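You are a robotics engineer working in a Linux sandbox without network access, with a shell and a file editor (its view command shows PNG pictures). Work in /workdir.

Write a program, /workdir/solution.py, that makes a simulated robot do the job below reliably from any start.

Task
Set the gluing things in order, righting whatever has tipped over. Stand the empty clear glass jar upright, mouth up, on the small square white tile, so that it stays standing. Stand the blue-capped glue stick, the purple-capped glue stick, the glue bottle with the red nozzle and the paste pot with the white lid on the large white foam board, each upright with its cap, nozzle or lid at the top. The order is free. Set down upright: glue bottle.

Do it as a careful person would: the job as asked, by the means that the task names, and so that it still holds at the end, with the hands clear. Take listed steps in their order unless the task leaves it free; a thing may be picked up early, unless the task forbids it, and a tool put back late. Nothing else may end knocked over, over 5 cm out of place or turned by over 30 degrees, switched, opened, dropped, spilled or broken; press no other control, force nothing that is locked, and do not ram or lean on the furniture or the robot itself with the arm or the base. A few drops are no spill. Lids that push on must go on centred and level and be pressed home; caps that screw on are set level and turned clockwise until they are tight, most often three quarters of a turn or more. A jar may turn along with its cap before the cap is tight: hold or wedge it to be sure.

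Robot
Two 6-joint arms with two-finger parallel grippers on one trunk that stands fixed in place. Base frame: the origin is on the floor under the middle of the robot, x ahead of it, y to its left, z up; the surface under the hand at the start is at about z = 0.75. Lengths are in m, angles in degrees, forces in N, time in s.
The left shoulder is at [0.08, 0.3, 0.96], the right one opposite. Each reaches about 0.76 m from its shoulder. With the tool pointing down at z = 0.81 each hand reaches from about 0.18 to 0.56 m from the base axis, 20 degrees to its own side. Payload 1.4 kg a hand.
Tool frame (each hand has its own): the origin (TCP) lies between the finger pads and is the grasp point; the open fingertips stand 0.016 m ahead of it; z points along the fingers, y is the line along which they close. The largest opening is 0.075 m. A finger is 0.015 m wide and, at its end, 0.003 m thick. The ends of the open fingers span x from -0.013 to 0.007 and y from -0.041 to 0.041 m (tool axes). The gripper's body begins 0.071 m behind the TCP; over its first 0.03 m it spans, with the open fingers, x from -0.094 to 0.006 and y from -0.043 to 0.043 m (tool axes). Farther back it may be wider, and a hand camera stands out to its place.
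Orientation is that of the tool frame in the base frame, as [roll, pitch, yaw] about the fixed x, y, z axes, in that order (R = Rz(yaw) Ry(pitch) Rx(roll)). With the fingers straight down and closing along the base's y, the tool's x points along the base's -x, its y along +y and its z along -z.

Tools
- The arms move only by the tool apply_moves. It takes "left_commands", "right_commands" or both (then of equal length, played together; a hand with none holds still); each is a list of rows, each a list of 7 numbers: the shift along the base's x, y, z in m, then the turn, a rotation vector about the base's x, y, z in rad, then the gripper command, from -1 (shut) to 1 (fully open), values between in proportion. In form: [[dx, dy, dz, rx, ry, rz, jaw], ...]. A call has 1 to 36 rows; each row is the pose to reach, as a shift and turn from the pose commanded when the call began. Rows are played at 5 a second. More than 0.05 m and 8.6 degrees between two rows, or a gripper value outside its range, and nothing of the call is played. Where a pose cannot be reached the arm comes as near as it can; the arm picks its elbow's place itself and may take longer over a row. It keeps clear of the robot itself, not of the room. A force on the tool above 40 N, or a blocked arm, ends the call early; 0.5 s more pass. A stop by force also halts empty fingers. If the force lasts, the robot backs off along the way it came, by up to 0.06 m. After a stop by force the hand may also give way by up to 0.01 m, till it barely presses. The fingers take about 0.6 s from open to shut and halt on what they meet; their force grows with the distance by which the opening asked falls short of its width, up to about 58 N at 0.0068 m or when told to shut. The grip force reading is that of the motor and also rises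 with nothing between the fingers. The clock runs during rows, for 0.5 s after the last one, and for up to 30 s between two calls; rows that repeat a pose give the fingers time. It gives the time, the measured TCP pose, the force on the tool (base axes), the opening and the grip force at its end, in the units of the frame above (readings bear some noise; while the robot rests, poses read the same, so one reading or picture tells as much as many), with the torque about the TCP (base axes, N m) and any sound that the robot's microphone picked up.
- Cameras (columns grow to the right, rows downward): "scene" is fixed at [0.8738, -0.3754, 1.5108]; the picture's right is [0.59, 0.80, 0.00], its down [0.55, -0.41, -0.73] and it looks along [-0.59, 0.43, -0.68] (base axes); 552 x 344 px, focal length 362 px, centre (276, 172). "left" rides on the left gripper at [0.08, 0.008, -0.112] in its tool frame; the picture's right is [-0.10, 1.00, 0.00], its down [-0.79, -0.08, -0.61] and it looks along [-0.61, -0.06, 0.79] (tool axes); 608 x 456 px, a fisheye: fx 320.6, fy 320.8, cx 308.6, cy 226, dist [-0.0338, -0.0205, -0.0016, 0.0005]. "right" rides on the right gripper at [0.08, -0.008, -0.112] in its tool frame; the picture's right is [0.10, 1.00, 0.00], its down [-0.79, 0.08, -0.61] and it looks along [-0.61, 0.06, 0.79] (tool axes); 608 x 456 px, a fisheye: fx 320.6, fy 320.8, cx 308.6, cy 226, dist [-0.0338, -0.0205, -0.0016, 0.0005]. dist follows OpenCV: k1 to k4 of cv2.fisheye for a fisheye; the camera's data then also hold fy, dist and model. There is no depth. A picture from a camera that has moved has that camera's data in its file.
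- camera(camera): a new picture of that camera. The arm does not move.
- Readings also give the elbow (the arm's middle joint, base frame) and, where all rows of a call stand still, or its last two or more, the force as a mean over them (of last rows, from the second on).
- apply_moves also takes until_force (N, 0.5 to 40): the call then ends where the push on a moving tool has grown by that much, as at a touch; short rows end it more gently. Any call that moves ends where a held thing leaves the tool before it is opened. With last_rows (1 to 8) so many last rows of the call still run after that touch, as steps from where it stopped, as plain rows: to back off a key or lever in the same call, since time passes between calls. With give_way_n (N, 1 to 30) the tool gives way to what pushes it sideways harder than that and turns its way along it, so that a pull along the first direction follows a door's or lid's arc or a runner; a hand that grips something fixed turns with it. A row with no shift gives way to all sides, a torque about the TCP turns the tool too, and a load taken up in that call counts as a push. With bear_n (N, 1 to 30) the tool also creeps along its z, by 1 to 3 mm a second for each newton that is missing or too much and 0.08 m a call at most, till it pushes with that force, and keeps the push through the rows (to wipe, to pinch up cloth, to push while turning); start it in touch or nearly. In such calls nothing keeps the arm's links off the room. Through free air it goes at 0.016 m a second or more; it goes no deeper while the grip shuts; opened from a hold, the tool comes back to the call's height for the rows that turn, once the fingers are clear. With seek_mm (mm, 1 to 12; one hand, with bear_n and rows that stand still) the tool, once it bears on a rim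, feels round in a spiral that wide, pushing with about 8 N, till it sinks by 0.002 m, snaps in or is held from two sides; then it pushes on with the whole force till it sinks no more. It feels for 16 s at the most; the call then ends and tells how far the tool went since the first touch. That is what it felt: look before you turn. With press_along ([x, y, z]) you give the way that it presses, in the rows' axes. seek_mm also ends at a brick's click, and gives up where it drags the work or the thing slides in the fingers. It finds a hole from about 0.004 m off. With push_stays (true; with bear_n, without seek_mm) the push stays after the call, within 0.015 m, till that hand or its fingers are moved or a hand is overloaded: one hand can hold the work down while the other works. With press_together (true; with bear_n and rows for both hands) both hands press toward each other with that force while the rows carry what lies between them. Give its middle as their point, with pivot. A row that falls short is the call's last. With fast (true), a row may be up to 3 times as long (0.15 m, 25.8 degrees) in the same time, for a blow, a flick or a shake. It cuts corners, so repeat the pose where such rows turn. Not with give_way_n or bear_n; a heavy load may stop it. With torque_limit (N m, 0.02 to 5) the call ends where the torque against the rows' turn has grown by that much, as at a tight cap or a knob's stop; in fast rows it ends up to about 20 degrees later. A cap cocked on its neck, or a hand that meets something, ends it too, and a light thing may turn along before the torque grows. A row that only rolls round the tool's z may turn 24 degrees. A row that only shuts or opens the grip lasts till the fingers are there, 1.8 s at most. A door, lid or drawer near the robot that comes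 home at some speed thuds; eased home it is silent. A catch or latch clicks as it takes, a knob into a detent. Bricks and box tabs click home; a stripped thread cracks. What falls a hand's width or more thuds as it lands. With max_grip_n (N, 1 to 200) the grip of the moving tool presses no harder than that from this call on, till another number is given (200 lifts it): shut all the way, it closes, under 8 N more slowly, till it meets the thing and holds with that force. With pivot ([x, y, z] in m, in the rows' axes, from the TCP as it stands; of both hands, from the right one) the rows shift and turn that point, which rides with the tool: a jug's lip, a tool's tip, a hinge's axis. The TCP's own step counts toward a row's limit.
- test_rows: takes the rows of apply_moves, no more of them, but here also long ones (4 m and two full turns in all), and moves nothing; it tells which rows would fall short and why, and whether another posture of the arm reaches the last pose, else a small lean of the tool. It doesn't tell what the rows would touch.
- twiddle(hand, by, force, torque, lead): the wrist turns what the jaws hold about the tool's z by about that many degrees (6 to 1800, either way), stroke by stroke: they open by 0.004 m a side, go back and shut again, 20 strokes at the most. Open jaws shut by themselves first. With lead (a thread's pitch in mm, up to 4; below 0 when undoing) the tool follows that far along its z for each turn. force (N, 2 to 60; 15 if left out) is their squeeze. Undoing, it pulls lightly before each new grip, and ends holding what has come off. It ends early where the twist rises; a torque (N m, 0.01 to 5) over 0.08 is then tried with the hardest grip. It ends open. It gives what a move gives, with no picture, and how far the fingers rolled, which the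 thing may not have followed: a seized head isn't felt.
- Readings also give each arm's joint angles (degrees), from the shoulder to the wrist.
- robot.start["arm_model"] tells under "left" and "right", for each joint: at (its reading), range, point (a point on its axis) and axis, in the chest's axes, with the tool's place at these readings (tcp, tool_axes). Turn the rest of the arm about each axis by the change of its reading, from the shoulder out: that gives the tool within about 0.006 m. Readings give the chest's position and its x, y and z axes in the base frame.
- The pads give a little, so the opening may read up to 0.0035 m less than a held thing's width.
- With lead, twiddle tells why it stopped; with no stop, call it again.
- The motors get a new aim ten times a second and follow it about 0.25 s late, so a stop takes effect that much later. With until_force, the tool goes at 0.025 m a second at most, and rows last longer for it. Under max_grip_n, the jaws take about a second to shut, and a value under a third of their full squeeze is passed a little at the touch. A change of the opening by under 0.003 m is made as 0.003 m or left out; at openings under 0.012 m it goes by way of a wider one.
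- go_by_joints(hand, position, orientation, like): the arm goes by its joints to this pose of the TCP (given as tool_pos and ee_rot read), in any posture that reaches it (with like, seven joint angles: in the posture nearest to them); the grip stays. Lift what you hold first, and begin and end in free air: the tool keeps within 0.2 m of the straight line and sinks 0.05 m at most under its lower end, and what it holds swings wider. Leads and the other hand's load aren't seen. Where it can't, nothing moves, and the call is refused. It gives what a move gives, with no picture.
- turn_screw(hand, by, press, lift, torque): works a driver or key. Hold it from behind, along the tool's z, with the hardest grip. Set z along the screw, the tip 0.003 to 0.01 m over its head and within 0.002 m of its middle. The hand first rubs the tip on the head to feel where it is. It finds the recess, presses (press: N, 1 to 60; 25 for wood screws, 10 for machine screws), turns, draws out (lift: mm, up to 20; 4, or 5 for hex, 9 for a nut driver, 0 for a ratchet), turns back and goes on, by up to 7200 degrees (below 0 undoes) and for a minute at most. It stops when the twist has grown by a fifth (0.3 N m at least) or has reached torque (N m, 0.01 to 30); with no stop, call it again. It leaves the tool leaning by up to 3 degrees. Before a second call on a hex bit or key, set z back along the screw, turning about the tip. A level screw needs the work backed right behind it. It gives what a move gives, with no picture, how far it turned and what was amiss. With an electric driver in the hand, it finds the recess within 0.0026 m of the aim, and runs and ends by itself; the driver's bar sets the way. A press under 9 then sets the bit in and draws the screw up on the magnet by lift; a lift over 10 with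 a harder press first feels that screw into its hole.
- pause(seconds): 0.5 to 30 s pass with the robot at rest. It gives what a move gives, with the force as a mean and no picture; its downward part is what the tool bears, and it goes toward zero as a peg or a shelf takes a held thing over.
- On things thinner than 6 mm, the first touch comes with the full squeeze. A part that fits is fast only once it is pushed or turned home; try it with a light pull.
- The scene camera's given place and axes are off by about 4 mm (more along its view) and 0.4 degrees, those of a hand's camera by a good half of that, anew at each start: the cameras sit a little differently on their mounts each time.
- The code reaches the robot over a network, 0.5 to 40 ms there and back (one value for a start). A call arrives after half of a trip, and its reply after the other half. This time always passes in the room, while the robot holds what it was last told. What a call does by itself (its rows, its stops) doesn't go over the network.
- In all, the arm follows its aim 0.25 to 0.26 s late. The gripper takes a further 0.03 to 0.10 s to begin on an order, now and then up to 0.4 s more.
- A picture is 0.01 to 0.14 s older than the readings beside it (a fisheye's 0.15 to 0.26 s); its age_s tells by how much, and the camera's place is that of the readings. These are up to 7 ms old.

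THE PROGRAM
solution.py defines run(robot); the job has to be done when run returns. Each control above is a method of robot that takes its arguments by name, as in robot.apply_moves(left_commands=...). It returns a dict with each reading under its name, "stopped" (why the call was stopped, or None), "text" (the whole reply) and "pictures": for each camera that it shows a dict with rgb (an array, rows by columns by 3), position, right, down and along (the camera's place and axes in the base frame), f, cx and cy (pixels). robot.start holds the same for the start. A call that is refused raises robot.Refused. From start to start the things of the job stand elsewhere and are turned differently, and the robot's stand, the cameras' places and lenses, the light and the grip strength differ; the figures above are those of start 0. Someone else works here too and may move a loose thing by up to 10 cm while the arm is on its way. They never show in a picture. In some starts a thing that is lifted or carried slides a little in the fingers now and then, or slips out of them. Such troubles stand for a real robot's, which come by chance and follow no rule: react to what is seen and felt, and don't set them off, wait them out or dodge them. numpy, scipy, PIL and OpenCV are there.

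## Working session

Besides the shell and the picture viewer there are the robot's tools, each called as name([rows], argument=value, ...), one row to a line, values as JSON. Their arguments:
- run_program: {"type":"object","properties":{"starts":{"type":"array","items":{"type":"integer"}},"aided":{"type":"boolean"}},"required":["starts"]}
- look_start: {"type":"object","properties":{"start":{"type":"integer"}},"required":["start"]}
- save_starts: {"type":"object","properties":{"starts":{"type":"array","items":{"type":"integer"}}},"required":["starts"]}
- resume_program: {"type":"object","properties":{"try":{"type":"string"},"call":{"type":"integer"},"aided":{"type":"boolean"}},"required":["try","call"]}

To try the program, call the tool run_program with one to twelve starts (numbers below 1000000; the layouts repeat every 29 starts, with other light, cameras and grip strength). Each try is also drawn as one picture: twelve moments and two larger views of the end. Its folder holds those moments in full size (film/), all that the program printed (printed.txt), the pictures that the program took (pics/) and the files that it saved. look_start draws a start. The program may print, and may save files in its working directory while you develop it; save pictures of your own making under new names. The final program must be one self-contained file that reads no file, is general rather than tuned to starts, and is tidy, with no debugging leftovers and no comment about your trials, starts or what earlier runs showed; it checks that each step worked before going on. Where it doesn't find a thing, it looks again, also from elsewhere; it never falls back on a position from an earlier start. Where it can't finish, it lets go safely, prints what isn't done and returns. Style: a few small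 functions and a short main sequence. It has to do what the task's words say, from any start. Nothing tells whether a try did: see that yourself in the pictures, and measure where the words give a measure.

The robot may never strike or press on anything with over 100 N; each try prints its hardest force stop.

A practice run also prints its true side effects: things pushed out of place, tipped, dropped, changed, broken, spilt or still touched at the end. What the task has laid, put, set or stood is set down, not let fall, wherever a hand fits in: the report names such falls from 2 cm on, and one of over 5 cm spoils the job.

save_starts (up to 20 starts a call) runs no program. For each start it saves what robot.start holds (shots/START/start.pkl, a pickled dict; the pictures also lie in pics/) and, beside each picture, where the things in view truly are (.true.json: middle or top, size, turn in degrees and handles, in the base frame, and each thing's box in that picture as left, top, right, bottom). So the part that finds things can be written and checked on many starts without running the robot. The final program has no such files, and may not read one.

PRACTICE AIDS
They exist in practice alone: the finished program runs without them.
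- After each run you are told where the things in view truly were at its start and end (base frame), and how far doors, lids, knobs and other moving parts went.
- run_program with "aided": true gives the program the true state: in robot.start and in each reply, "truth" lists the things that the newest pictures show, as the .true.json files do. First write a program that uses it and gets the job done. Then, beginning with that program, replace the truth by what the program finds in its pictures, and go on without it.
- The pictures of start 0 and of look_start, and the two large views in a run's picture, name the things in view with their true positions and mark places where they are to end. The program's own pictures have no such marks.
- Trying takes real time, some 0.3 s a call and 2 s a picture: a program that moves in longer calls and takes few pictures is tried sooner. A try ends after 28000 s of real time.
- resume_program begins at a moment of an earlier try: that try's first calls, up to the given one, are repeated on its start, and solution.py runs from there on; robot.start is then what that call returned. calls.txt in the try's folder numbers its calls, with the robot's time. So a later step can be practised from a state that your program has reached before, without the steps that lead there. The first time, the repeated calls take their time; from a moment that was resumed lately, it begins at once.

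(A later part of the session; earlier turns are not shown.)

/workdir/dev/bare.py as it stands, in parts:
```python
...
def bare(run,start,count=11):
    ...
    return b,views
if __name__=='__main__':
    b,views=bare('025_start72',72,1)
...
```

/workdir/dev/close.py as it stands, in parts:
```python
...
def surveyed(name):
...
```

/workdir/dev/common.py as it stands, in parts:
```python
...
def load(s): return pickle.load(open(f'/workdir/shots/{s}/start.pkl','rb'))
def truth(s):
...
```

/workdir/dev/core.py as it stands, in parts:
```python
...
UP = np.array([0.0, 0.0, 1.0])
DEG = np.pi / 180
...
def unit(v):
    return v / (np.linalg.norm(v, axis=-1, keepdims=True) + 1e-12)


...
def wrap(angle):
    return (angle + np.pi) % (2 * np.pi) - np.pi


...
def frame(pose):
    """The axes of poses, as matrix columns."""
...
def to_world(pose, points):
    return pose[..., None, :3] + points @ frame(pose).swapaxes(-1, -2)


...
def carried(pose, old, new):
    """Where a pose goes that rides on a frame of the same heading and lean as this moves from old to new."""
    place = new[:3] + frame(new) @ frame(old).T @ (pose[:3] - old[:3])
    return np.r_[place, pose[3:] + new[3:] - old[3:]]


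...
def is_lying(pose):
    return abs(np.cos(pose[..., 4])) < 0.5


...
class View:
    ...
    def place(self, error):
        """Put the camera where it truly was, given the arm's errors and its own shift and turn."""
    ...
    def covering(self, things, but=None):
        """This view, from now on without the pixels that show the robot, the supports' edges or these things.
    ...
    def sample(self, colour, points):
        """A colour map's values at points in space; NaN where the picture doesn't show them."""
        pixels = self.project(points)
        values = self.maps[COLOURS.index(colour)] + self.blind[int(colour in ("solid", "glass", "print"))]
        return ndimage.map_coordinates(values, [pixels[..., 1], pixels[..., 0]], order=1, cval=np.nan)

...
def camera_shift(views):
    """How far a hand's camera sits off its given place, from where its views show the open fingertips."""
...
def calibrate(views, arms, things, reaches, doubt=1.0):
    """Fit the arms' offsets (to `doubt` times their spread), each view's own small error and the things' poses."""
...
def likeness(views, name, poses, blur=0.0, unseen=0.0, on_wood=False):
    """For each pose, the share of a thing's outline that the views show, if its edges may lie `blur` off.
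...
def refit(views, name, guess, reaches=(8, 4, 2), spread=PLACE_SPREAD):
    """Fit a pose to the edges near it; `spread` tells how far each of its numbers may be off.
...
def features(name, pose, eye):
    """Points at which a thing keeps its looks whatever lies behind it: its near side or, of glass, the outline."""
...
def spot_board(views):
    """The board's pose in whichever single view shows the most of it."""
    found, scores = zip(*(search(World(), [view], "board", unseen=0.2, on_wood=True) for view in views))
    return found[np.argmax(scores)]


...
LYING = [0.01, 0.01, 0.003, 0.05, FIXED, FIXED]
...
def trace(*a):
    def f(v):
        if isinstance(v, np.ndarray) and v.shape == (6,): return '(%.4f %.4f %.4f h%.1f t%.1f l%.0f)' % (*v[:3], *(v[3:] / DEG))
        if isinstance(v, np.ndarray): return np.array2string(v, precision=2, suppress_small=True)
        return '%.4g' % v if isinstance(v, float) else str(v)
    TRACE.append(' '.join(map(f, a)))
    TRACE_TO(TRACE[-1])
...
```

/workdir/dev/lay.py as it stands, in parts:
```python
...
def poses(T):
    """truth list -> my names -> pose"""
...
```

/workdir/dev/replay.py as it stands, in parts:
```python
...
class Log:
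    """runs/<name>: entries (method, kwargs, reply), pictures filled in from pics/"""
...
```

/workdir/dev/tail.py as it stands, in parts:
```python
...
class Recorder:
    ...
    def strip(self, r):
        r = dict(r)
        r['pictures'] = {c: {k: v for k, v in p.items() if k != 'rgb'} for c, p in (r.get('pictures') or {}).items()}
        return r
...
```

```bash
cd /workdir/dev && grep -n "def surveyed" -A14 close.py | head -24; grep -n "def truth_track" -A22 *.py | head -30; cat > tpivot.py <<'E'
"""match of held things over (turn, drop) in logged stages -> /tmp/piv/RUN.pkl"""
from sets import *
import replay,re
run=sys.argv[1]; lines=open('/workdir/runs/%s/trace.txt'%run).read().split('\n'); S=[]
for a,c in zip(lines,lines[1:]):
    m=re.match(r'(\d+) slide (.*?) (\S+) (\S+) (\S+) (\S+)$',a); h=re.match(r'\d+ held .*?\((.*)\) (\S+)',c)
    if m and h:
        P=np.array([float(x.lstrip('htl')) for x in h[1].split()])*[1,1,1,DEG,DEG,DEG]; P[2]+=float(m[3])/1000; S.append((int(m[1]),m[2],P,float(m[3]),float(m[4])))
L=Log(run); cams=[i for i,e in enumerate(L.log) if e[0]=='camera']; prev=dict(zip(cams[1:],cams))
need={i for s in S for i in (s[0],prev[s[0]])}; replay.WANT=lambda i:i in need
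L,b,views=surveyed(run); V={v.i:v for v in views}; out=[]
turns=np.arange(-44,45,2)*DEG; drops=np.arange(36)/1000
def truetilt(v,name):
    key={'jar':'rinsing jar','bottle':'white glue bottle','paste pot':'paste pot'}.get(name)
    t=[t for t in v.truth or [] if t['name']==key and 'tilt' in t]; return t[0]['tilt'] if t else np.nan
for i,name,P,drop,match in S:
    v0,v1=V[prev[i]],V[i]
    for v in v0,v1: v.place(np.zeros(6)); v.covering({})
    v1.arm.tool=v1.tool; hand=v1.arm.pose
    pts=features(name,P,v1.eye); then=v0.sample('detail',v0.eye+(pts-v1.eye)@v1.axes@v0.axes.T); ok=np.isfinite(then); own=(pts[ok]-P[:3])@frame(P)
    M=np.array([unit(np.nan_to_num(v1.sample('detail',to_world(carried(P,hand,hand+[0,0,0,0,t,0]),own)-drops[:,None,None]*UP)))@unit(then[ok]) for t in turns])
    out.append(dict(run=run,i=i,name=name,M=M,drop=drop,match=match,tilt=abs(wrap(P[4]))/DEG,sign=np.sign(wrap(P[4])),true=truetilt(v1,name),dop=(L.log[i-1][2][v1.arm.side+'_opening']-L.log[prev[i]-1][2][v1.arm.side+'_opening'])*1e3))
pickle.dump(out,open('/tmp/piv/%s.pkl'%run,'wb'))
E
mkdir -p /tmp/piv; time python tpivot.py 024_start60 && python - <<'E'
import pickle,numpy as np
for r in pickle.load(open('/tmp/piv/024_start60.pkl','rb')):
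    M=r['M']; k=np.unravel_index(M.argmax(),M.shape)
    print(r['i'],r['name'][:5],'zero %.2f best %.2f turn %d drop %d | believed %.0f true %.0f dop %.1f'%(M[22,0],M.max(),k[0]*2-44,k[1],r['tilt'],r['true'],r['dop']))
E
```

```text
3:def surveyed(name):
4-    L=Log(name);b=Bench(L);views=L.views(b);w=b.world;V=views[:11];f='/tmp/surv_%s.pkl'%name
5-    if not os.path.exists(f):
6-        for a in b.arms: a.camera+=camera_shift([v for v in V if v.arm is a])
7-        w.things['board']=search(w,V[:1],'board',False,0)[0]
8-        calibrate(V,b.arms,w.things,(40,25,12,6,3))
9-        for names in SOUGHT[1:5],SOUGHT[5:]:
10-            for n in names: w.things[n]=search(w,V,n,False,0)[0]
11-            calibrate(V,b.arms,w.things,(6,3,2))
12-        w.things['jar']=right_way_round(V,'jar',w.things['jar'])
13-        pickle.dump(([(a.offsets,a.camera) for a in b.arms],[v.error for v in V],w.things),open(f,'wb'))
14-    A,E,th=pickle.load(open(f,'rb')); w.things.update(th); b.scene_error=E[0]
15-    for a,(o,c) in zip(b.arms,A): a.adjust(o); a.camera=c
16-    for k,v in enumerate(views): v.place(E[k] if k<11 else np.zeros(6) if v.arm else E[0])
17-    map_table(w,V)
sets.py:7:def truth_track(L):
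sets.py-8-    """true poses after each call"""
sets.py-9-    cur={k:v.copy() for k,v in L.truth0.items()}; out=[]
sets.py-10-    for m,kw,r in L.log:
sets.py-11-        for t in r.get('truth') or []:
sets.py-12-            if 'centre' not in t: continue
sets.py-13-            c=np.array(t['centre']); n={v:k for k,v in TN.items()}.get(t['name'])
sets.py-14-            if t['name']=='glue stick': n=min(('blue stick','purple stick'),key=lambda k:np.linalg.norm(shifted(cur[k],0.041)[:3]-c)+0*0) if not STICK.get(tuple(c)) else STICK[tuple(c)]
sets.py-15-            if n is None: continue
sets.py-16-            if t['name']=='glue stick':
sets.py-17-                others=[np.array(u['centre']) for u in r['truth'] if u['name']=='glue stick' and 'centre' in u and u is not t and np.linalg.norm(np.array(u['centre'])-c)>0.005]
sets.py-18-                dist=lambda k,q:np.linalg.norm(shifted(cur[k],0.041)[:3]-q)
sets.py-19-                if dist(n,c)>0.002:
sets.py-20-                    for o in others:
sets.py-21-                        for k,j in (('blue stick','purple stick'),('purple stick','blue stick')):
sets.py-22-                            if dist(k,o)<0.003: n=j
sets.py-23-            tilt=np.radians(t.get('tilt',0)); p=np.r_[c,np.radians(t['yaw']+(0 if n=='tile' else 90)),0 if tilt<0.15 else tilt,0]
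sets.py-24-            cur[n]=shifted(p,-MID[n])
sets.py-25-        out.append(dict(cur))
sets.py-26-    return out
sets.py-27-STICK={}
sets.py-28-def prepared(run):
sets.py-29-    L=Log(run); b=Bench(L); views=L.views(b); f='/tmp/cal_%s.pkl'%run
68 blue  zero 0.83 best 0.83 turn 0 drop 0 | believed 0 true nan dop 0.0
71 blue  zero 0.82 best 0.82 turn 0 drop 0 | believed 0 true nan dop 0.0
74 blue  zero 0.83 best 0.83 turn 0 drop 0 | believed 0 true nan dop 0.0
112 purpl zero 0.88 best 0.88 turn 0 drop 0 | believed 0 true nan dop 0.0
115 purpl zero 0.58 best 0.58 turn 0 drop 0 | believed 2 true nan dop 0.0
118 purpl zero 0.77 best 0.77 turn 0 drop 0 | believed 0 true nan dop 0.0
201 paste zero 0.54 best 0.54 turn 0 drop 0 | believed 0 true 0 dop 0.0
207 paste zero 0.49 best 0.49 turn 0 drop 0 | believed 0 true 1 dop 0.0
240 bottl zero 0.89 best 0.89 turn 0 drop 0 | believed 1 true 1 dop 0.0
244 bottl zero 0.86 best 0.86 turn 0 drop 0 | believed 1 true 1 dop 0.0
278 jar zero 0.50 best 0.50 turn 0 drop 0 | believed 90 true 91 dop 0.0
283 jar zero 0.56 best 0.56 turn 0 drop 0 | believed 89 true 90 dop 0.0
288 jar zero 0.32 best 0.54 turn -4 drop 1 | believed 90 true 87 dop 0.0
316 jar zero 0.01 best 0.34 turn -44 drop 7 | believed 90 true 42 dop 0.0
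320 jar zero 0.30 best 0.33 turn 2 drop 4 | believed 64 true 15 dop 0.0
324 jar zero 0.26 best 0.34 turn -22 drop 26 | believed 41 true 7 dop 0.0
329 jar zero 0.29 best 0.39 turn -10 drop 4 | believed 23 true 25 dop -0.3
334 jar zero 0.27 best 0.27 turn -2 drop 0 | believed 0 true 49 dop 0.0
392 jar zero 0.37 best 0.45 turn -4 drop 27 | believed 90 true 91 dop 0.0
397 jar zero 0.45 best 0.45 turn 0 drop 0 | believed 62 true 63 dop 0.0
401 jar zero 0.41 best 0.41 turn 0 drop 0 | believed 32 true 33 dop 0.0
406 jar zero 0.06 best 0.38 turn -2 drop 12 | believed 0 true 1 dop 0.0
real	0m5.906s
user	0m5.462s
sys	0m0.306s
```

```bash
cd /workdir/dev && python - <<'E'
s=open('tpivot.py').read()
s=s.replace("turns=np.arange(-44,45,2)*DEG","turns=np.arange(-60,61,2)*DEG")
s=s.replace("    out.append(dict(run=run,","""    G=np.array([carried(P,hand,hand+[0,0,-dd,0,t,0]) for t in turns[::2] for dd in drops[::3]])
    K=likeness([v1.covering(b.things if 0 else {})],name,G,0.002,0.2).reshape(31,12)
    out.append(dict(K=K,run=run,""")
s=s.replace("    v0,v1=V[prev[i]],V[i]\n","    if name!='jar' and not is_lying(P) and i%3: continue\n    v0,v1=V[prev[i]],V[i]\n")
open('tpivot.py','w').write(s)
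E
ls ../runs | grep -E '^0(13|15|16|18|21|22|23|24|31)_' | timeout 570 xargs -P2 -n1 python tpivot.py 2>&1 | tail -3; ls /tmp/piv | wc -l
cat > tpivot2.py <<'E'
import pickle,glob,numpy as np
R=[r for f in sorted(glob.glob('/tmp/piv/*.pkl')) for r in pickle.load(open(f,'rb'))]
J=[r for r in R if r['name']=='jar' and np.isfinite(r['true'])]
last=None
for r in J:
    r['off']=r['true']-r['tilt']; r['first']=last is None or last['run']!=r['run'] or r['i']-last['i']>12
    r['before']=0 if r['first'] else last['off']; last=r
print(len(R),len(J))
def show(r):
    M,K=r['M'],r['K']; k=np.unravel_index(M.argmax(),M.shape); j=np.unravel_index(K.argmax(),K.shape)
    print(r['run'][1:].replace('_start','/'),r['i'],'F' if r['first'] else ' ','tilt %.0f off %.0f drop %.0f dop %.1f | corr zero %.2f row %.2f best %.2f @%d,%d | like zero %.2f row %.2f best %.2f @%d,%d'%(r['sign']*r['tilt'],r['off'],r['drop'],r['dop'],M[30,0],M[30].max(),M.max(),k[0]*2-60,k[1],K[15,0],K[15].max(),K.max(),j[0]*4-60,j[1]*3))
if __name__=='__main__':
    print('real turns:'); [show(r) for r in J if abs(r['off']-r['before'])>6 and abs(r['before'])<8]
    N=[r for r in J if abs(r['off'])<5 and abs(r['before'])<5]
    for f in True,False:
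        n=[r for r in N if r['first']==f]; far=lambda A,w:np.r_[A[:len(A)//2-w],A[len(A)//2+w+1:]].max(); near=lambda A,w:A[len(A)//2-w:len(A)//2+w+1].max()
        print('first' if f else 'later',len(n),'corr far-near',np.percentile([far(r['M'],5)-near(r['M'],2) for r in n],[50,90,99,100]).round(2),'like far-near',np.percentile([far(r['K'],3)-near(r['K'],1) for r in n],[50,90,99,100]).round(2),'like near',np.percentile([near(r['K'],1) for r in n],[0,5,50]).round(2))
E
python tpivot2.py
```

```text
36
435 311
real turns:
15/25 326   tilt 72 off -63 drop 22 dop -2.6 | corr zero 0.07 row 0.10 best 0.22 @-18,15 | like zero 0.17 row 0.21 best 0.43 @16,21
15/25 345   tilt 18 off 27 drop 0 dop -0.3 | corr zero 0.24 row 0.25 best 0.27 @-6,32 | like zero 0.44 row 0.44 best 0.48 @48,18Traceback (most recent call last):
  File "/workdir/dev/tpivot2.py", line 13, in <module>
    print('real turns:'); [show(r) for r in J if abs(r['off']-r['before'])>6 and abs(r['before'])<8]
                           ~~~~^^^
  File "/workdir/dev/tpivot2.py", line 10, in show
    M,K=r['M'],r['K']; k=np.unravel_index(M.argmax(),M.shape); j=np.unravel_index(K.argmax(),K.shape)
               ~^^^^^
KeyError: 'K'
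```

```bash
cd /workdir/dev && for r in $(ls ../runs | grep -E '^0(13|15|16|18|21|22|23|24|31)_'); do [ -f /tmp/piv/$r.pkl ] || echo $r; done > /tmp/todo; echo 024_start60 >> /tmp/todo; wc -l < /tmp/todo; timeout 200 python tpivot.py 024_start60 2>&1 | tail -2; cat /tmp/todo | timeout 360 xargs -P2 -n1 python tpivot.py 2>&1 | grep Error | sort | uniq -c;  ls /tmp/piv | wc -l; python tpivot2.py
```

```text
26
      1 FileNotFoundError: [Errno 2] No such file or directory: '/workdir/runs/023_start50/log.pkl'
      1 FileNotFoundError: [Errno 2] No such file or directory: '/workdir/runs/023_start52/log.pkl'
59
698 494
real turns:
15/25 326   tilt 72 off -63 drop 22 dop -2.6 | corr zero 0.07 row 0.10 best 0.22 @-18,15 | like zero 0.17 row 0.21 best 0.43 @16,21
15/25 345   tilt 18 off 27 drop 0 dop -0.3 | corr zero 0.24 row 0.25 best 0.27 @-6,32 | like zero 0.44 row 0.44 best 0.48 @48,18
24/60 316 F tilt 90 off -48 drop 0 dop 0.0 | corr zero 0.01 row 0.08 best 0.41 @-50,3 | like zero 0.25 row 0.41 best 0.50 @-52,3
24/60 334   tilt -0 off 49 drop 0 dop 0.0 | corr zero 0.27 row 0.27 best 0.28 @-52,20 | like zero 0.09 row 0.26 best 0.46 @-60,12
first 125 corr far-near [-0.32 -0.04  0.1   0.2 ] like far-near [-0.01  0.1   0.2   0.21] like near [0.21 0.28 0.51]
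later 355 corr far-near [-0.34 -0.05  0.09  0.13] like far-near [0.02 0.15 0.24 0.28] like near [0.12 0.28 0.5 ]
```

```bash
cd /workdir/dev && cat > t14.py <<'E'
from bare import *
core.TRACE_TO=lambda s:None
b,views=bare('033_start84',84%29,75)
fs=sorted(glob.glob('/workdir/runs/033_start84/pics/*.png'),key=lambda f:int(os.path.basename(f).split('_')[0]))[3:78]
idx={int(os.path.basename(f).split('_')[0]):v for f,v in zip(fs,views)}; sv=views[:11]
things={'board':spot_board(sv[:1])}
for a in b.arms: a.camera+=camera_shift([v for v in sv if v.arm is a])
calibrate(sv,b.arms,things,(40,25,12,6,3))
for v in views[11:]: v.place(np.zeros(6)); v.covering({})
J=refit([idx[294],idx[297]],'jar',poses(truth(84%29))['jar'],(14,7,3),LYING); arm=idx[300].arm; arm.tool=idx[300].tool; h0=arm.pose
J=np.r_[J[:3],wrap(J[3]+np.pi),-J[4],0]; print(d(J),d(h0)); J[3]=h0[3]; J[5]=h0[5]
turns=np.arange(-60,61,2)*DEG; drops=np.arange(36)/1000; P=J; seq=[300,306,311,315,319,324,329]
for i,j in zip(seq,seq[1:]):
    v0,v1=idx[i],idx[j]; arm.tool=v1.tool; hand=arm.pose; P=carried(P,h0,hand); h0=hand
    pts=features('jar',P,v1.eye); then=v0.sample('detail',v0.eye+(pts-v1.eye)@v1.axes@v0.axes.T); ok=np.isfinite(then); own=(pts[ok]-P[:3])@frame(P)
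    M=np.array([unit(np.nan_to_num(v1.sample('detail',to_world(carried(P,hand,hand+[0,0,0,0,t,0]),own)-drops[:,None,None]*UP)))@unit(then[ok]) for t in turns])
    G=np.array([carried(P,hand,hand+[0,0,-dd,0,t,0]) for t in turns[::2] for dd in drops[::3]]); K=likeness([v1],'jar',G,0.002,0.2).reshape(31,12)
    k=np.unravel_index(M.argmax(),M.shape); q=np.unravel_index(K.argmax(),K.shape)
    print(j,'zero %.2f row %.2f best %.2f @%d,%d like zero %.2f best %.2f @%d,%d'%(M[30,0],M[30].max(),M.max(),k[0]*2-60,k[1],K[15,0],K.max(),q[0]*4-60,q[1]*3), 'tilt %.0f'%(P[4]/DEG))
    if j==306: print(M.max(1)[::2].round(2)); print(K.max(1).round(2)); P=carried(P,hand,hand+[0,0,-drops[k[1]],0,turns[k[0]],0])
E
python t14.py; python - <<'E'
from tpivot2 import *
N=[r for r in J if abs(r['off'])<5 and abs(r['before'])<5]
def gain(r):
    M=r['M']; return np.r_[M[:26],M[35:]].max()-max(M[30,0]+0.2,M[30].max())
for r in sorted(N,key=gain)[-7:]: print('%.2f'%gain(r),end=' '); show(r)
O=[r for r in R if r['name']!='jar']; print(len(O))
for r in sorted(O,key=gain)[-4:]: r.update(first=0,off=r['true']-r['tilt']); print('%.2f'%gain(r),r['name'],end=' '); show(r)
E
```

```text
(0.543 0.300 0.783 h-178 t-90 l0) (0.454 0.400 0.776 h106 t216 l1)
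306 zero -0.06 row 0.11 best 0.44 @-6,24 like zero 0.17 best 0.27 @28,30 tilt -90
[0.15 0.18 0.11 0.16 0.16 0.21 0.17 0.26 0.26 0.13 0.17 0.2  0.31 0.44
 0.42 0.11 0.18 0.23 0.19 0.18 0.26 0.17 0.17 0.12 0.26 0.11 0.13 0.14
 0.14 0.06 0.14]
[ 0.04  0.16  0.23  0.05 -0.01  0.05  0.05  0.11  0.19  0.2   0.22  0.22
  0.21  0.16  0.17  0.19  0.17  0.18  0.26  0.25  0.24  0.25  0.27  0.23
  0.23  0.23  0.21  0.2   0.26  0.25  0.27]
311 zero -0.08 row 0.50 best 0.61 @-4,11 like zero 0.01 best 0.23 @-56,33 tilt -96
315 zero 0.08 row 0.08 best 0.23 @-24,33 like zero 0.13 best 0.32 @-56,9 tilt -115
319 zero -0.08 row -0.04 best 0.40 @-38,18 like zero 0.22 best 0.34 @4,6 tilt -135
324 zero 0.23 row 0.23 best 0.36 @-44,27 like zero 0.07 best 0.30 @-36,30 tilt -158
329 zero 0.07 row 0.24 best 0.28 @-52,34 like zero 0.16 best 0.33 @-24,15 tilt -186
698 494
0.04 15/27 302   tilt 0 off 2 drop 18 dop 0.0 | corr zero 0.05 row 0.19 best 0.33 @-2,0 | like zero 0.25 row 0.40 best 0.48 @-8,33
0.04 13/10 311   tilt 61 off 1 drop 0 dop 0.0 | corr zero -0.03 row -0.01 best 0.21 @50,25 | like zero 0.25 row 0.34 best 0.47 @56,9
0.06 15/25 532 F tilt -90 off 0 drop 1 dop 0.0 | corr zero 0.30 row 0.36 best 0.56 @30,21 | like zero 0.27 row 0.48 best 0.50 @16,12
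0.07 24/58 306   tilt -24 off 0 drop 23 dop -0.3 | corr zero -0.04 row 0.24 best 0.45 @-2,0 | like zero 0.23 row 0.47 best 0.57 @-8,0
0.11 24/59 242 F tilt 90 off 1 drop 0 dop 0.0 | corr zero 0.01 row 0.24 best 0.35 @26,9 | like zero 0.21 row 0.21 best 0.34 @20,6
0.11 16/23 324 F tilt 90 off 1 drop 0 dop 0.0 | corr zero -0.11 row 0.23 best 0.34 @12,15 | like zero 0.18 row 0.22 best 0.39 @44,21
0.16 24/52 302 F tilt 90 off 1 drop 31 dop -0.9 | corr zero 0.03 row 0.30 best 0.54 @-6,29 | like zero 0.26 row 0.40 best 0.46 @-20,24
204
-0.11 blue stick 22/2 117   tilt 0 off nan drop 0 dop 0.0 | corr zero 0.23 row 0.47 best 0.49 @-2,4 | like zero 0.08 row 0.33 best 0.53 @16,24
-0.09 paste pot 21/42 159   tilt 0 off 3 drop 4 dop 0.0 | corr zero 0.16 row 0.51 best 0.51 @0,4 | like zero 0.07 row 0.41 best 0.43 @8,0
-0.02 purple stick 13/11 147   tilt -0 off nan drop 0 dop 0.0 | corr zero 0.08 row 0.16 best 0.26 @-14,18 | like zero 0.13 row 0.27 best 0.27 @0,12
0.50 blue stick 22/2 108   tilt -65 off nan drop 6 dop 0.0 | corr zero -0.62 row 0.20 best 0.69 @16,28 | like zero 0.32 row 0.32 best 0.41 @12,3
```

```bash
cd /workdir/dev && sed -i "s/^J=refit.*/arm=idx[300].arm; arm.tool=idx[300].tool; h0=arm.pose/; s/^J=np.r_\[J\[:3\].*/J=shifted(np.r_[h0[:4],np.pi\/2,h0[5]],-0.05); print(d(J),d(h0))/" t14.py && python t14.py | head -4; python - <<'E'
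import re,glob,collections,numpy as np
D=collections.defaultdict(list)
for f in sorted(glob.glob('/workdir/runs/0[123]*/trace.txt')):
    if f.split('/')[3]<'013': continue
    first=False
    for l in open(f):
        if re.match(r'\d+ grip',l): first=True
        m=re.match(r'(\d+) slide (.*?) (\S+) (\S+) (\S+) (\S+)$',l.strip())
        if m and first: D[m[2].split()[-1]].append((round(float(m[4]),2),int(float(m[3])),f.split('/')[3][1:].replace('_start','/'))); first=False
for k,v in D.items(): print(k,len(v),sorted(v)[:12])
E
```

```text
(0.468 0.352 0.776 h106 t90 l1) (0.454 0.400 0.776 h106 t216 l1)
306 zero 0.04 row 0.12 best 0.40 @-36,12 like zero 0.24 best 0.58 @-36,27 tilt 90
[0.25 0.24 0.14 0.17 0.24 0.33 0.4  0.35 0.26 0.16 0.17 0.16 0.17 0.12
 0.11 0.12 0.11 0.12 0.08 0.08 0.05 0.07 0.07 0.05 0.12 0.08 0.06 0.04
stick 162 [(0.53, 0, '22/2'), (0.82, 0, '22/16'), (0.82, 0, '31/72'), (0.83, 0, '14/19'), (0.85, 0, '13/10'), (0.85, 0, '13/14'), (0.85, 0, '17/16'), (0.85, 0, '24/50'), (0.86, 0, '14/19'), (0.86, 0, '15/21'), (0.86, 0, '17/19'), (0.87, 0, '14/16')]
pot 82 [(0.2, 0, '19/19'), (0.2, 0, '19/9'), (0.27, 29, '15/26'), (0.38, 0, '19/19'), (0.44, 30, '24/50'), (0.5, 27, '15/20'), (0.56, 0, '14/16'), (0.59, 3, '13/1'), (0.62, 0, '17/9'), (0.67, 0, '15/26'), (0.68, 0, '22/16'), (0.72, 0, '16/2')]
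bottle 70 [(0.66, 0, '15/26'), (0.78, 2, '24/61'), (0.88, 0, '17/2'), (0.89, 0, '13/10'), (0.94, 0, '15/21'), (0.96, 0, '13/14'), (0.98, 0, '15/20'), (0.98, 0, '15/25'), (0.98, 0, '15/28'), (0.98, 0, '21/43'), (0.99, 0, '14/17'), (0.99, 0, '17/9')]
jar 150 [(0.22, 26, '15/28'), (0.23, 0, '24/60'), (0.25, 31, '24/52'), (0.3, 0, '22/2'), (0.32, 0, '18/34'), (0.39, 1, '15/25'), (0.47, 0, '13/13'), (0.49, 0, '24/60'), (0.52, 0, '13/11'), (0.52, 0, '16/8'), (0.53, 0, '13/1'), (0.54, 0, '22/19')]
```

```bash
cd /workdir; md5sum solution.py dev/old/final_032.py; wc -l solution.py dev/p*.py; ls; cat dev/vend.py; cat dev/vseq.py
```

```text
7bbf77ebfed2ef8819060e969183708b  solution.py
7bbf77ebfed2ef8819060e969183708b  dev/old/final_032.py
  1349 solution.py
   355 dev/p1_geometry.py
   262 dev/p2_vision.py
   263 dev/p3_plan.py
   171 dev/p4_find.py
   308 dev/p5_job.py
     6 dev/pics.py
    10 dev/placed.py
    45 dev/posefit.py
    21 dev/potsets.py
  2790 total
dev
pics
runs
shots
solution.py
start0
view
from bare import *
tiles=[]
for r in sys.argv[1:]:
    n=int(r.split('start')[1]); t=poses(truth(n%29))['tile'][:3]+[0,0,0.05]
    fs=sorted(glob.glob('/workdir/runs/%s/pics/*.png'%r),key=lambda f:int(os.path.basename(f).split('_')[0]))
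    last=max(i for i,f in enumerate(fs) if 'scene' in f)
    hand=[f for f in fs[:last] if 'scene' not in f]
    f=hand[-1] 
    for g in hand[::-1]:
        p=json.load(open(g[:-3]+'json'))
        to=t-np.array(p['position'])
        if 0.15<np.linalg.norm(to)<0.24 and unit(to)@p['along']>0.85 and to[2]>-0.13: f=g; break
    p=json.load(open(f[:-3]+'json')); p['rgb']=None; u,v=Cam(p).project(t).astype(int).clip(0,440)
    im=cv2.copyMakeBorder(cv2.imread(f),150,150,150,150,0)[v+25:v+275,u+50:u+250]
    im=cv2.resize(im[::-1,::-1],(240,300)); cv2.putText(im,str(n),(5,22),0,.7,(0,255,255),2); tiles.append(im)
while len(tiles)%8: tiles.append(0*tiles[0])
cv2.imwrite('/workdir/view/ends.png',np.vstack([np.hstack(tiles[i:i+8]) for i in range(0,len(tiles),8)]))
import cv2,glob,os,sys,numpy as np
fs=sorted(glob.glob('/workdir/runs/%s/pics/*.png'%sys.argv[1]),key=lambda f:int(os.path.basename(f).split('_')[0]))
fs=[f for f in fs if 'scene' not in f][int(sys.argv[2]):int(sys.argv[3])]
imgs=[cv2.imread(f) for f in fs]
for f,i in zip(fs,imgs): cv2.putText(i,os.path.basename(f),(10,30),0,1,(0,255,255),2)
while len(imgs)%4: imgs.append(0*imgs[0])
im=np.vstack([np.hstack(imgs[i:i+4]) for i in range(0,len(imgs),4)])
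cv2.imwrite('/workdir/view/seq.png',cv2.resize(im,None,fx=.6,fy=.6,interpolation=cv2.INTER_AREA))
```

```bash
cd /workdir/dev; cat p5_job.py
```

```text
# ---------------------------------------------------------------- the job

SOUGHT = ("board", "bottle", "blue stick", "purple stick", "tile", "paste pot", "paint pot", "jar")
FOUND = (0.55, 0.52, 0.48, 0.33)      # the least likeness at which a thing counts as found, look after look
STILL_THERE = 0.25  # and at which it counts as being where it was expected
CALIBRATED = 0.7    # the least likeness of the board in the hands' views once the arms are calibrated
UNCHANGED = 0.2     # the least match of a held thing with its last picture
STAGE = 0.35        # the longest way that a thing is carried without a look at it
GRIP_FORCE = 25
GUARD = 25          # the rise in force that stops the hand near a thing
STANDING = [0.01, 0.01, 0.003, FIXED, FIXED, FIXED]
LYING = [0.01, 0.01, 0.003, 0.05, FIXED, FIXED]


class Bench:
    """The robot with its two arms and what it knows of the table."""

    def __init__(self, robot):
        self.robot, self.world, self.scene_error = robot, World(), np.zeros(6)
        self.things, self.order, self.setbacks, self.doubts = self.world.things, list(JOBS), Counter(), Counter()
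        self.arms = [Arm(robot, "left"), Arm(robot, "right")]

    def check(self, margin, patience, doubt):
        """Raise a doubt if a test's margin is below zero. For each earlier time, `patience` more is let pass."""
        if margin + patience * self.doubts[doubt] < 0:
            self.doubts[doubt] += 1
            raise Trouble(doubt)

    def look(self, arm=None):
        """A view from an arm's camera, or from the scene camera."""
        reply = self.robot.pause(seconds=0.5)
        for each in self.arms:
            each.note(reply)
        camera = arm.side if arm else "scene"
        view = View(self.robot.camera(camera=camera)["pictures"][camera], arm, self.arms)
        if not arm:
            view.place(self.scene_error)
        return view

    def park(self, arm):
        goal = np.array([0.28, 0.56 * arm.sign, 1.02, 0.5 * arm.sign, 155 * DEG, 0])
        if stride(goal - arm.pose) > 0.04:
            travel(self.world, arm, goal)

    def look_round(self, arm, aims):
        """Views from an arm's camera, high above all things: for each (point, count), that many of the point."""
        views, unknown = [], World()
        for point, count in aims:
            for pose in lookouts(unknown, arm, point, count):
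                with suppress(Trouble):
                    travel(unknown, arm, pose)
                views.append(self.look(arm))
        self.park(arm)
        return views

    def look_at(self, points):
        """Views of some points from above, by the cameras that can get there."""
        return [view for arm in self.arms for view in self.look_round(
            arm, [(point, 2 + (point[1] * arm.sign > 0)) for point in points if point[1] * arm.sign > -0.15])]

    def look_over(self, x):
        """Views along the whole width of the table."""
        return [view for arm in self.arms for view in self.look_round(
            arm, [(spot, 1) for spot in grid(x, np.array([0.05, 0.22, 0.4]) * arm.sign, TABLE)])]

    def find(self, name, views):
        """Find a thing in the views. While in doubt, add views of its last place and then of the whole table."""
        known = name in self.things
        for again, enough in enumerate(FOUND):
            near = known and again < 2
            if again:
                views += self.look_at([middle(self.things[name])]) if near else self.look_over(0.25 + 0.1 * again)
                calibrate(views, self.arms, dict(self.things), (12, 6, 3), 0.3)
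            pose, score = search(self.world, views, name, near, favour=0.15)
            if score > enough:
                self.things[name] = right_way_round(views, name, pose)
                return
        self.things.pop(name, None)
        print(f"The {name} was not found.")

    def calibrate_on_board(self):
        """Views from all cameras, with the arms calibrated on the board.

        The scene camera proposes its place. If the hands don't see it there, their own views propose the next.
        """
        scene = self.look()
        scouts = [scene]
        for _ in range(4):
            things, views = {"board": spot_board(scouts)}, [scene]
            for arm in self.arms:
                own = self.look_round(arm, [(things["board"][:3], 3), (np.array([0.48, 0.22 * arm.sign, TABLE]), 2)])
                arm.camera += camera_shift(own)
                views += own
            calibrate(views, self.arms, things, (40, 25, 12, 6, 3))
            scouts = views[1:]
            if likeness(scouts, "board", things["board"][None])[0] > CALIBRATED:
                self.things.update(things)
                return views
            for arm in self.arms:
                arm.adjust(np.zeros(8))
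            for view in views:
                view.place(np.zeros(6))
        raise Trouble("the board was not found")

    def survey(self):
        """Look the table over with all cameras, calibrate the arms on the way, and find the things."""
        for arm in self.arms:
            arm.move(arm.pose + [0, 0, 0.12, 0, -20 * DEG, 0], 0.15)
            self.park(arm)
        views = self.calibrate_on_board()
        for names in SOUGHT[1:5], SOUGHT[5:]:
            for name in names:
                self.find(name, views)
            calibrate(views, self.arms, self.things, (6, 3, 2))
        self.scene_error = views[0].error
        map_table(self.world, views)

    def review(self, names):
        """Look at some things anew from above, and find them, their neighbours and any lost things again."""
        points = [middle(self.things[name]) for name in names if name in self.things]
        for arm in self.arms:
            self.park(arm)
        views = [self.look()] + self.look_at(points)
        calibrate(views, self.arms, dict(self.things), (12, 6, 3), 0.3)
        for name in SOUGHT:
            if name not in self.things or any(np.linalg.norm(point - middle(self.things[name])) < 0.16 for point in points):
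                self.find(name, views)
        map_table(self.world, views)

    def confirm(self, name, views, guess):
        """A thing's pose as close views show it, if it rests where it is expected."""
        views = [view.covering(self.things, but=name) for view in views]
        pose = refit(views, name, guess, (14, 7, 3), LYING if is_lying(guess) or name in SUPPORTS else STANDING)
        score = likeness(views[-1:], name, pose[None], blur=0.002, unseen=0.35)[0]
        trace("sight", name, guess, pose, score)
        self.check(score + 0.06 * (len(views) - 1) - STILL_THERE, 0.04, f"the {name} is not seen in its place")
        self.check(0.03 - stride(pose - guess), 0, f"the {name} is off its place")
        return pose

    def close_in(self, plan):
        """Bring the open fingers round a thing, looking on the way; gives its pose."""
        arm, name, pose, views = plan.arm, plan.name, plan.source, []
        for back in (HOVER / 2, 0, 0):
            views.append(self.look(arm))
            pose = self.confirm(name, views, np.r_[pose[:2], plan.source[2], pose[3:]])
            goal = shifted(hand_for(pose, plan.tilt, plan.grip), -back)
            if stride(goal - arm.pose) > 0.015:
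                arm.move(goal, until_force=GUARD)
            arm.settle(goal)
        if name == "jar" and not plan.final and is_lying(pose):
            self.check(mouth_evidence(views, pose) + 0.1, 1, "the jar seems to lie the other way round")
        return pose

    def take(self, plan):
        """Go up to a thing, see that it is still there, and grip it."""
        arm, name, hover = plan.arm, plan.name, shifted(hand_for(plan.source, plan.tilt, plan.grip), -HOVER)
        travel(self.world, arm, hover)
        seen, score = search(self.world, [self.look(arm)], name, near=True, favour=0.4)
        if score > FOUND[0] + 0.1 * self.setbacks[name] and np.linalg.norm(middle(seen) - middle(plan.source)) > 0.02:
            self.things[name] = seen
            raise Trouble(f"the {name} has moved")
        try:
            pose = self.close_in(plan)
        except Trouble:
            arm.move(hover)
            raise
        arm.set_jaw(-1.0, max_grip_n=GRIP_FORCE)
        trace("grip", name, arm.opening)
        hand, across = arm.pose, frame(arm.pose)[:, 1]
        self.things[name] = np.r_[pose[:3] + across * dot(across, hand[:3] - pose[:3]), hand[3], pose[4], hand[5]]

    def convey(self, plan, way):
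        """Move the hand along a way, and with it the thing that it holds."""
        hand = plan.arm.pose
        try:
            plan.arm.follow(way, 0.08)
            plan.arm.settle(way[-1])
        finally:
            self.things[plan.name] = carried(self.things[plan.name], hand, plan.arm.pose)

    def hand_over(self, plan, target):
        """The hand's pose at which the thing in it hangs over a target."""
        return carried(plan.arm.pose, self.things[plan.name], shifted(target, up=LIFT))

    def carry(self, plan, target):
        """Take a held thing to hang over a target, in stages, after each making up for any slide in the fingers."""
        arm, name, view = plan.arm, plan.name, self.look(plan.arm)
        for _ in range(16):
            if abs(arm.opening - plan.grip.width) > plan.grip.leeway:
                raise Trouble(f"the fingers don't hold the {name} well")
            pose, goal, opening = self.things[name], self.hand_over(plan, target), arm.opening
            if stride(goal - arm.pose) < 0.015:
                return view
            lack = TABLE + LIFT - to_world(pose, skin(name))[:, 2].min()
            way = np.array([arm.pose, shifted(arm.pose, up=lack)]) if lack > 0.012 else route(self.world, arm, goal, name)
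            self.convey(plan, way[progress(way) <= progress(way)[-1] / np.ceil(progress(way)[-1] / STAGE)])
            earlier, view = view, self.look(arm)
            drop, match = slide(name, pose, earlier, view, 0.2 if abs(arm.opening - opening) < 0.0005 else 0.1)
            self.check(match - UNCHANGED, 0.04, f"the {name} has shifted in the fingers")
            self.things[name] = shifted(self.things[name], up=-drop)
            trace("held", name, self.things[name], arm.opening * 1e3)
        raise Trouble(f"the {name} does not get to its place")

    def aim(self, plan, view):
        """The plan's target, corrected by a close view of the support."""
        if not plan.final:
            return plan.target
        support = JOBS[plan.name].support
        target = carried(plan.target, self.things[support], self.confirm(support, [view], self.things[support]))
        return np.r_[target[:2], plan.target[2:]]

    def set_down(self, arm, above, drop):
        """Lower the hand from a pose, after `drop` in small steps, till the thing in it stands, and open it."""
        stalled = 0
        try:
            arm.settle(above)
            arm.move(shifted(above, up=-drop), 0.03, until_force=GUARD)
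            while stalled < 2 and arm.pose[2] > above[2] - 2 * LIFT:
                height = arm.pose[2]
                arm.pass_through([np.r_[above[:2], height - 0.003, above[3:]]] * 2)
                stalled = stalled + 1 if height - arm.pose[2] < 0.001 else 0
                trace("lower", (arm.pose - above)[:3] * 1e3)
        except Trouble as touch:
            print(f"Letting go early, since {touch}")
        arm.set_jaw(1.0)

    def give_up(self, plan):
        """Set down on the spot what the fingers may still hold, and take the hand straight up."""
        arm = plan.arm
        arm.set_jaw(-1.0)
        if arm.holding:
            self.set_down(arm, arm.pose, 0)
        self.things[plan.name] = self.world.at_rest(plan.name, self.things[plan.name])
        try:
            arm.move(shifted(arm.pose, up=0.07))
        finally:
            arm.set_jaw(1.0)

    def transfer(self, plan):
        """Move a thing to its goal, or to where it can be gripped better."""
        arm, name = plan.arm, plan.name
        trace("plan", plan.name, plan.arm.side, plan.cost, hand_for(plan.source, plan.tilt, plan.grip), hand_for(plan.target, plan.tilt, plan.grip))
        self.check(1 - plan.cost / BLOCKED, 0.15, f"no hand can get at the {name}")
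        self.park(self.arms[1 - self.arms.index(arm)])
        self.take(plan)
        try:
            above = self.hand_over(plan, self.aim(plan, self.carry(plan, plan.target)))
        except Trouble:
            self.give_up(plan)
            raise
        self.things[name] = plan.target
        self.set_down(arm, above, LIFT - 0.01)
        arm.move(shifted(arm.pose, -HOVER, 0.005))
        seen = self.confirm(name, [self.look(arm)], plan.target)
        self.check(0.014 - np.linalg.norm(seen[:2] - plan.target[:2]), 0, f"the {name} has come down off its place")
        if not plan.final:
            self.things[name] = np.r_[seen[:2], plan.target[2], seen[3:]]

    def is_done(self, name):
        support, pose = JOBS[name].support, self.things.get(name)
        return (pose is not None and support in self.things and is_upright(pose)
                and self.world.depth_on(support, pose) > SHAPES[name][-1].foot - 0.006)

    def pending(self):
        """The things still to move, in their order, but first those that lie in the way on a support."""
        names = [name for name in self.order if name in self.things and JOBS[name].support in self.things
                 and self.setbacks[name] < 7 and not self.is_done(name)]
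        return sorted(names, key=lambda name: -self.world.floor(middle(self.things[name])))

    def put_off(self, names):
        self.order.sort(key=lambda name: name in names)

    def work(self):
        """Move things till all are seen to be in place; what gives trouble is looked at anew and tried later."""
        doubtful, checked = [], False
        for _ in range(36):
            left = self.pending()
            if checked and not left:
                return
            try:
                if doubtful or not left:
                    names, doubtful = doubtful or SUPPORTS, []
                    self.review(names)
                    checked = names == SUPPORTS
                else:
                    plan = next_move(self.world, self.arms, left)
                    doubtful, checked = [plan.name], False
                    self.put_off(set(doubtful) - set(left))
                    self.transfer(plan)
                    doubtful = []
            except Trouble as trouble:
                print(f"Looking again, since {trouble}.")
                trace("TROUBLE", trouble)
                self.setbacks.update(doubtful)
                self.put_off([name for name in doubtful if self.setbacks[name] % 2 == 0])


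def run(robot):
    bench = Bench(robot)
    try:
        bench.survey()
        bench.work()
        for arm in bench.arms:
            bench.park(arm)
    except Trouble as trouble:
        print(f"Stopping, since {trouble}.")
    left = [name for name in JOBS if not bench.is_done(name)]
    print("Not done: " + ", ".join(left) if left else "All things stand in their places.")
```

```bash
cd /workdir/dev; ls ../runs | tail -20; python vseq.py 032_start74 -12 100; cp ../view/seq.png ../view/seq74.png; python vseq.py 033_start84 -12 100; cp ../view/seq.png ../view/seq84.png
```

```text
025_start79
031_start72
031_start80
031_start81
032_start101
032_start67
032_start69
032_start70
032_start71
032_start73
032_start74
032_start76
033_start77
033_start78
033_start82
033_start83
033_start84
033_start85
033_start86
033_start87
```

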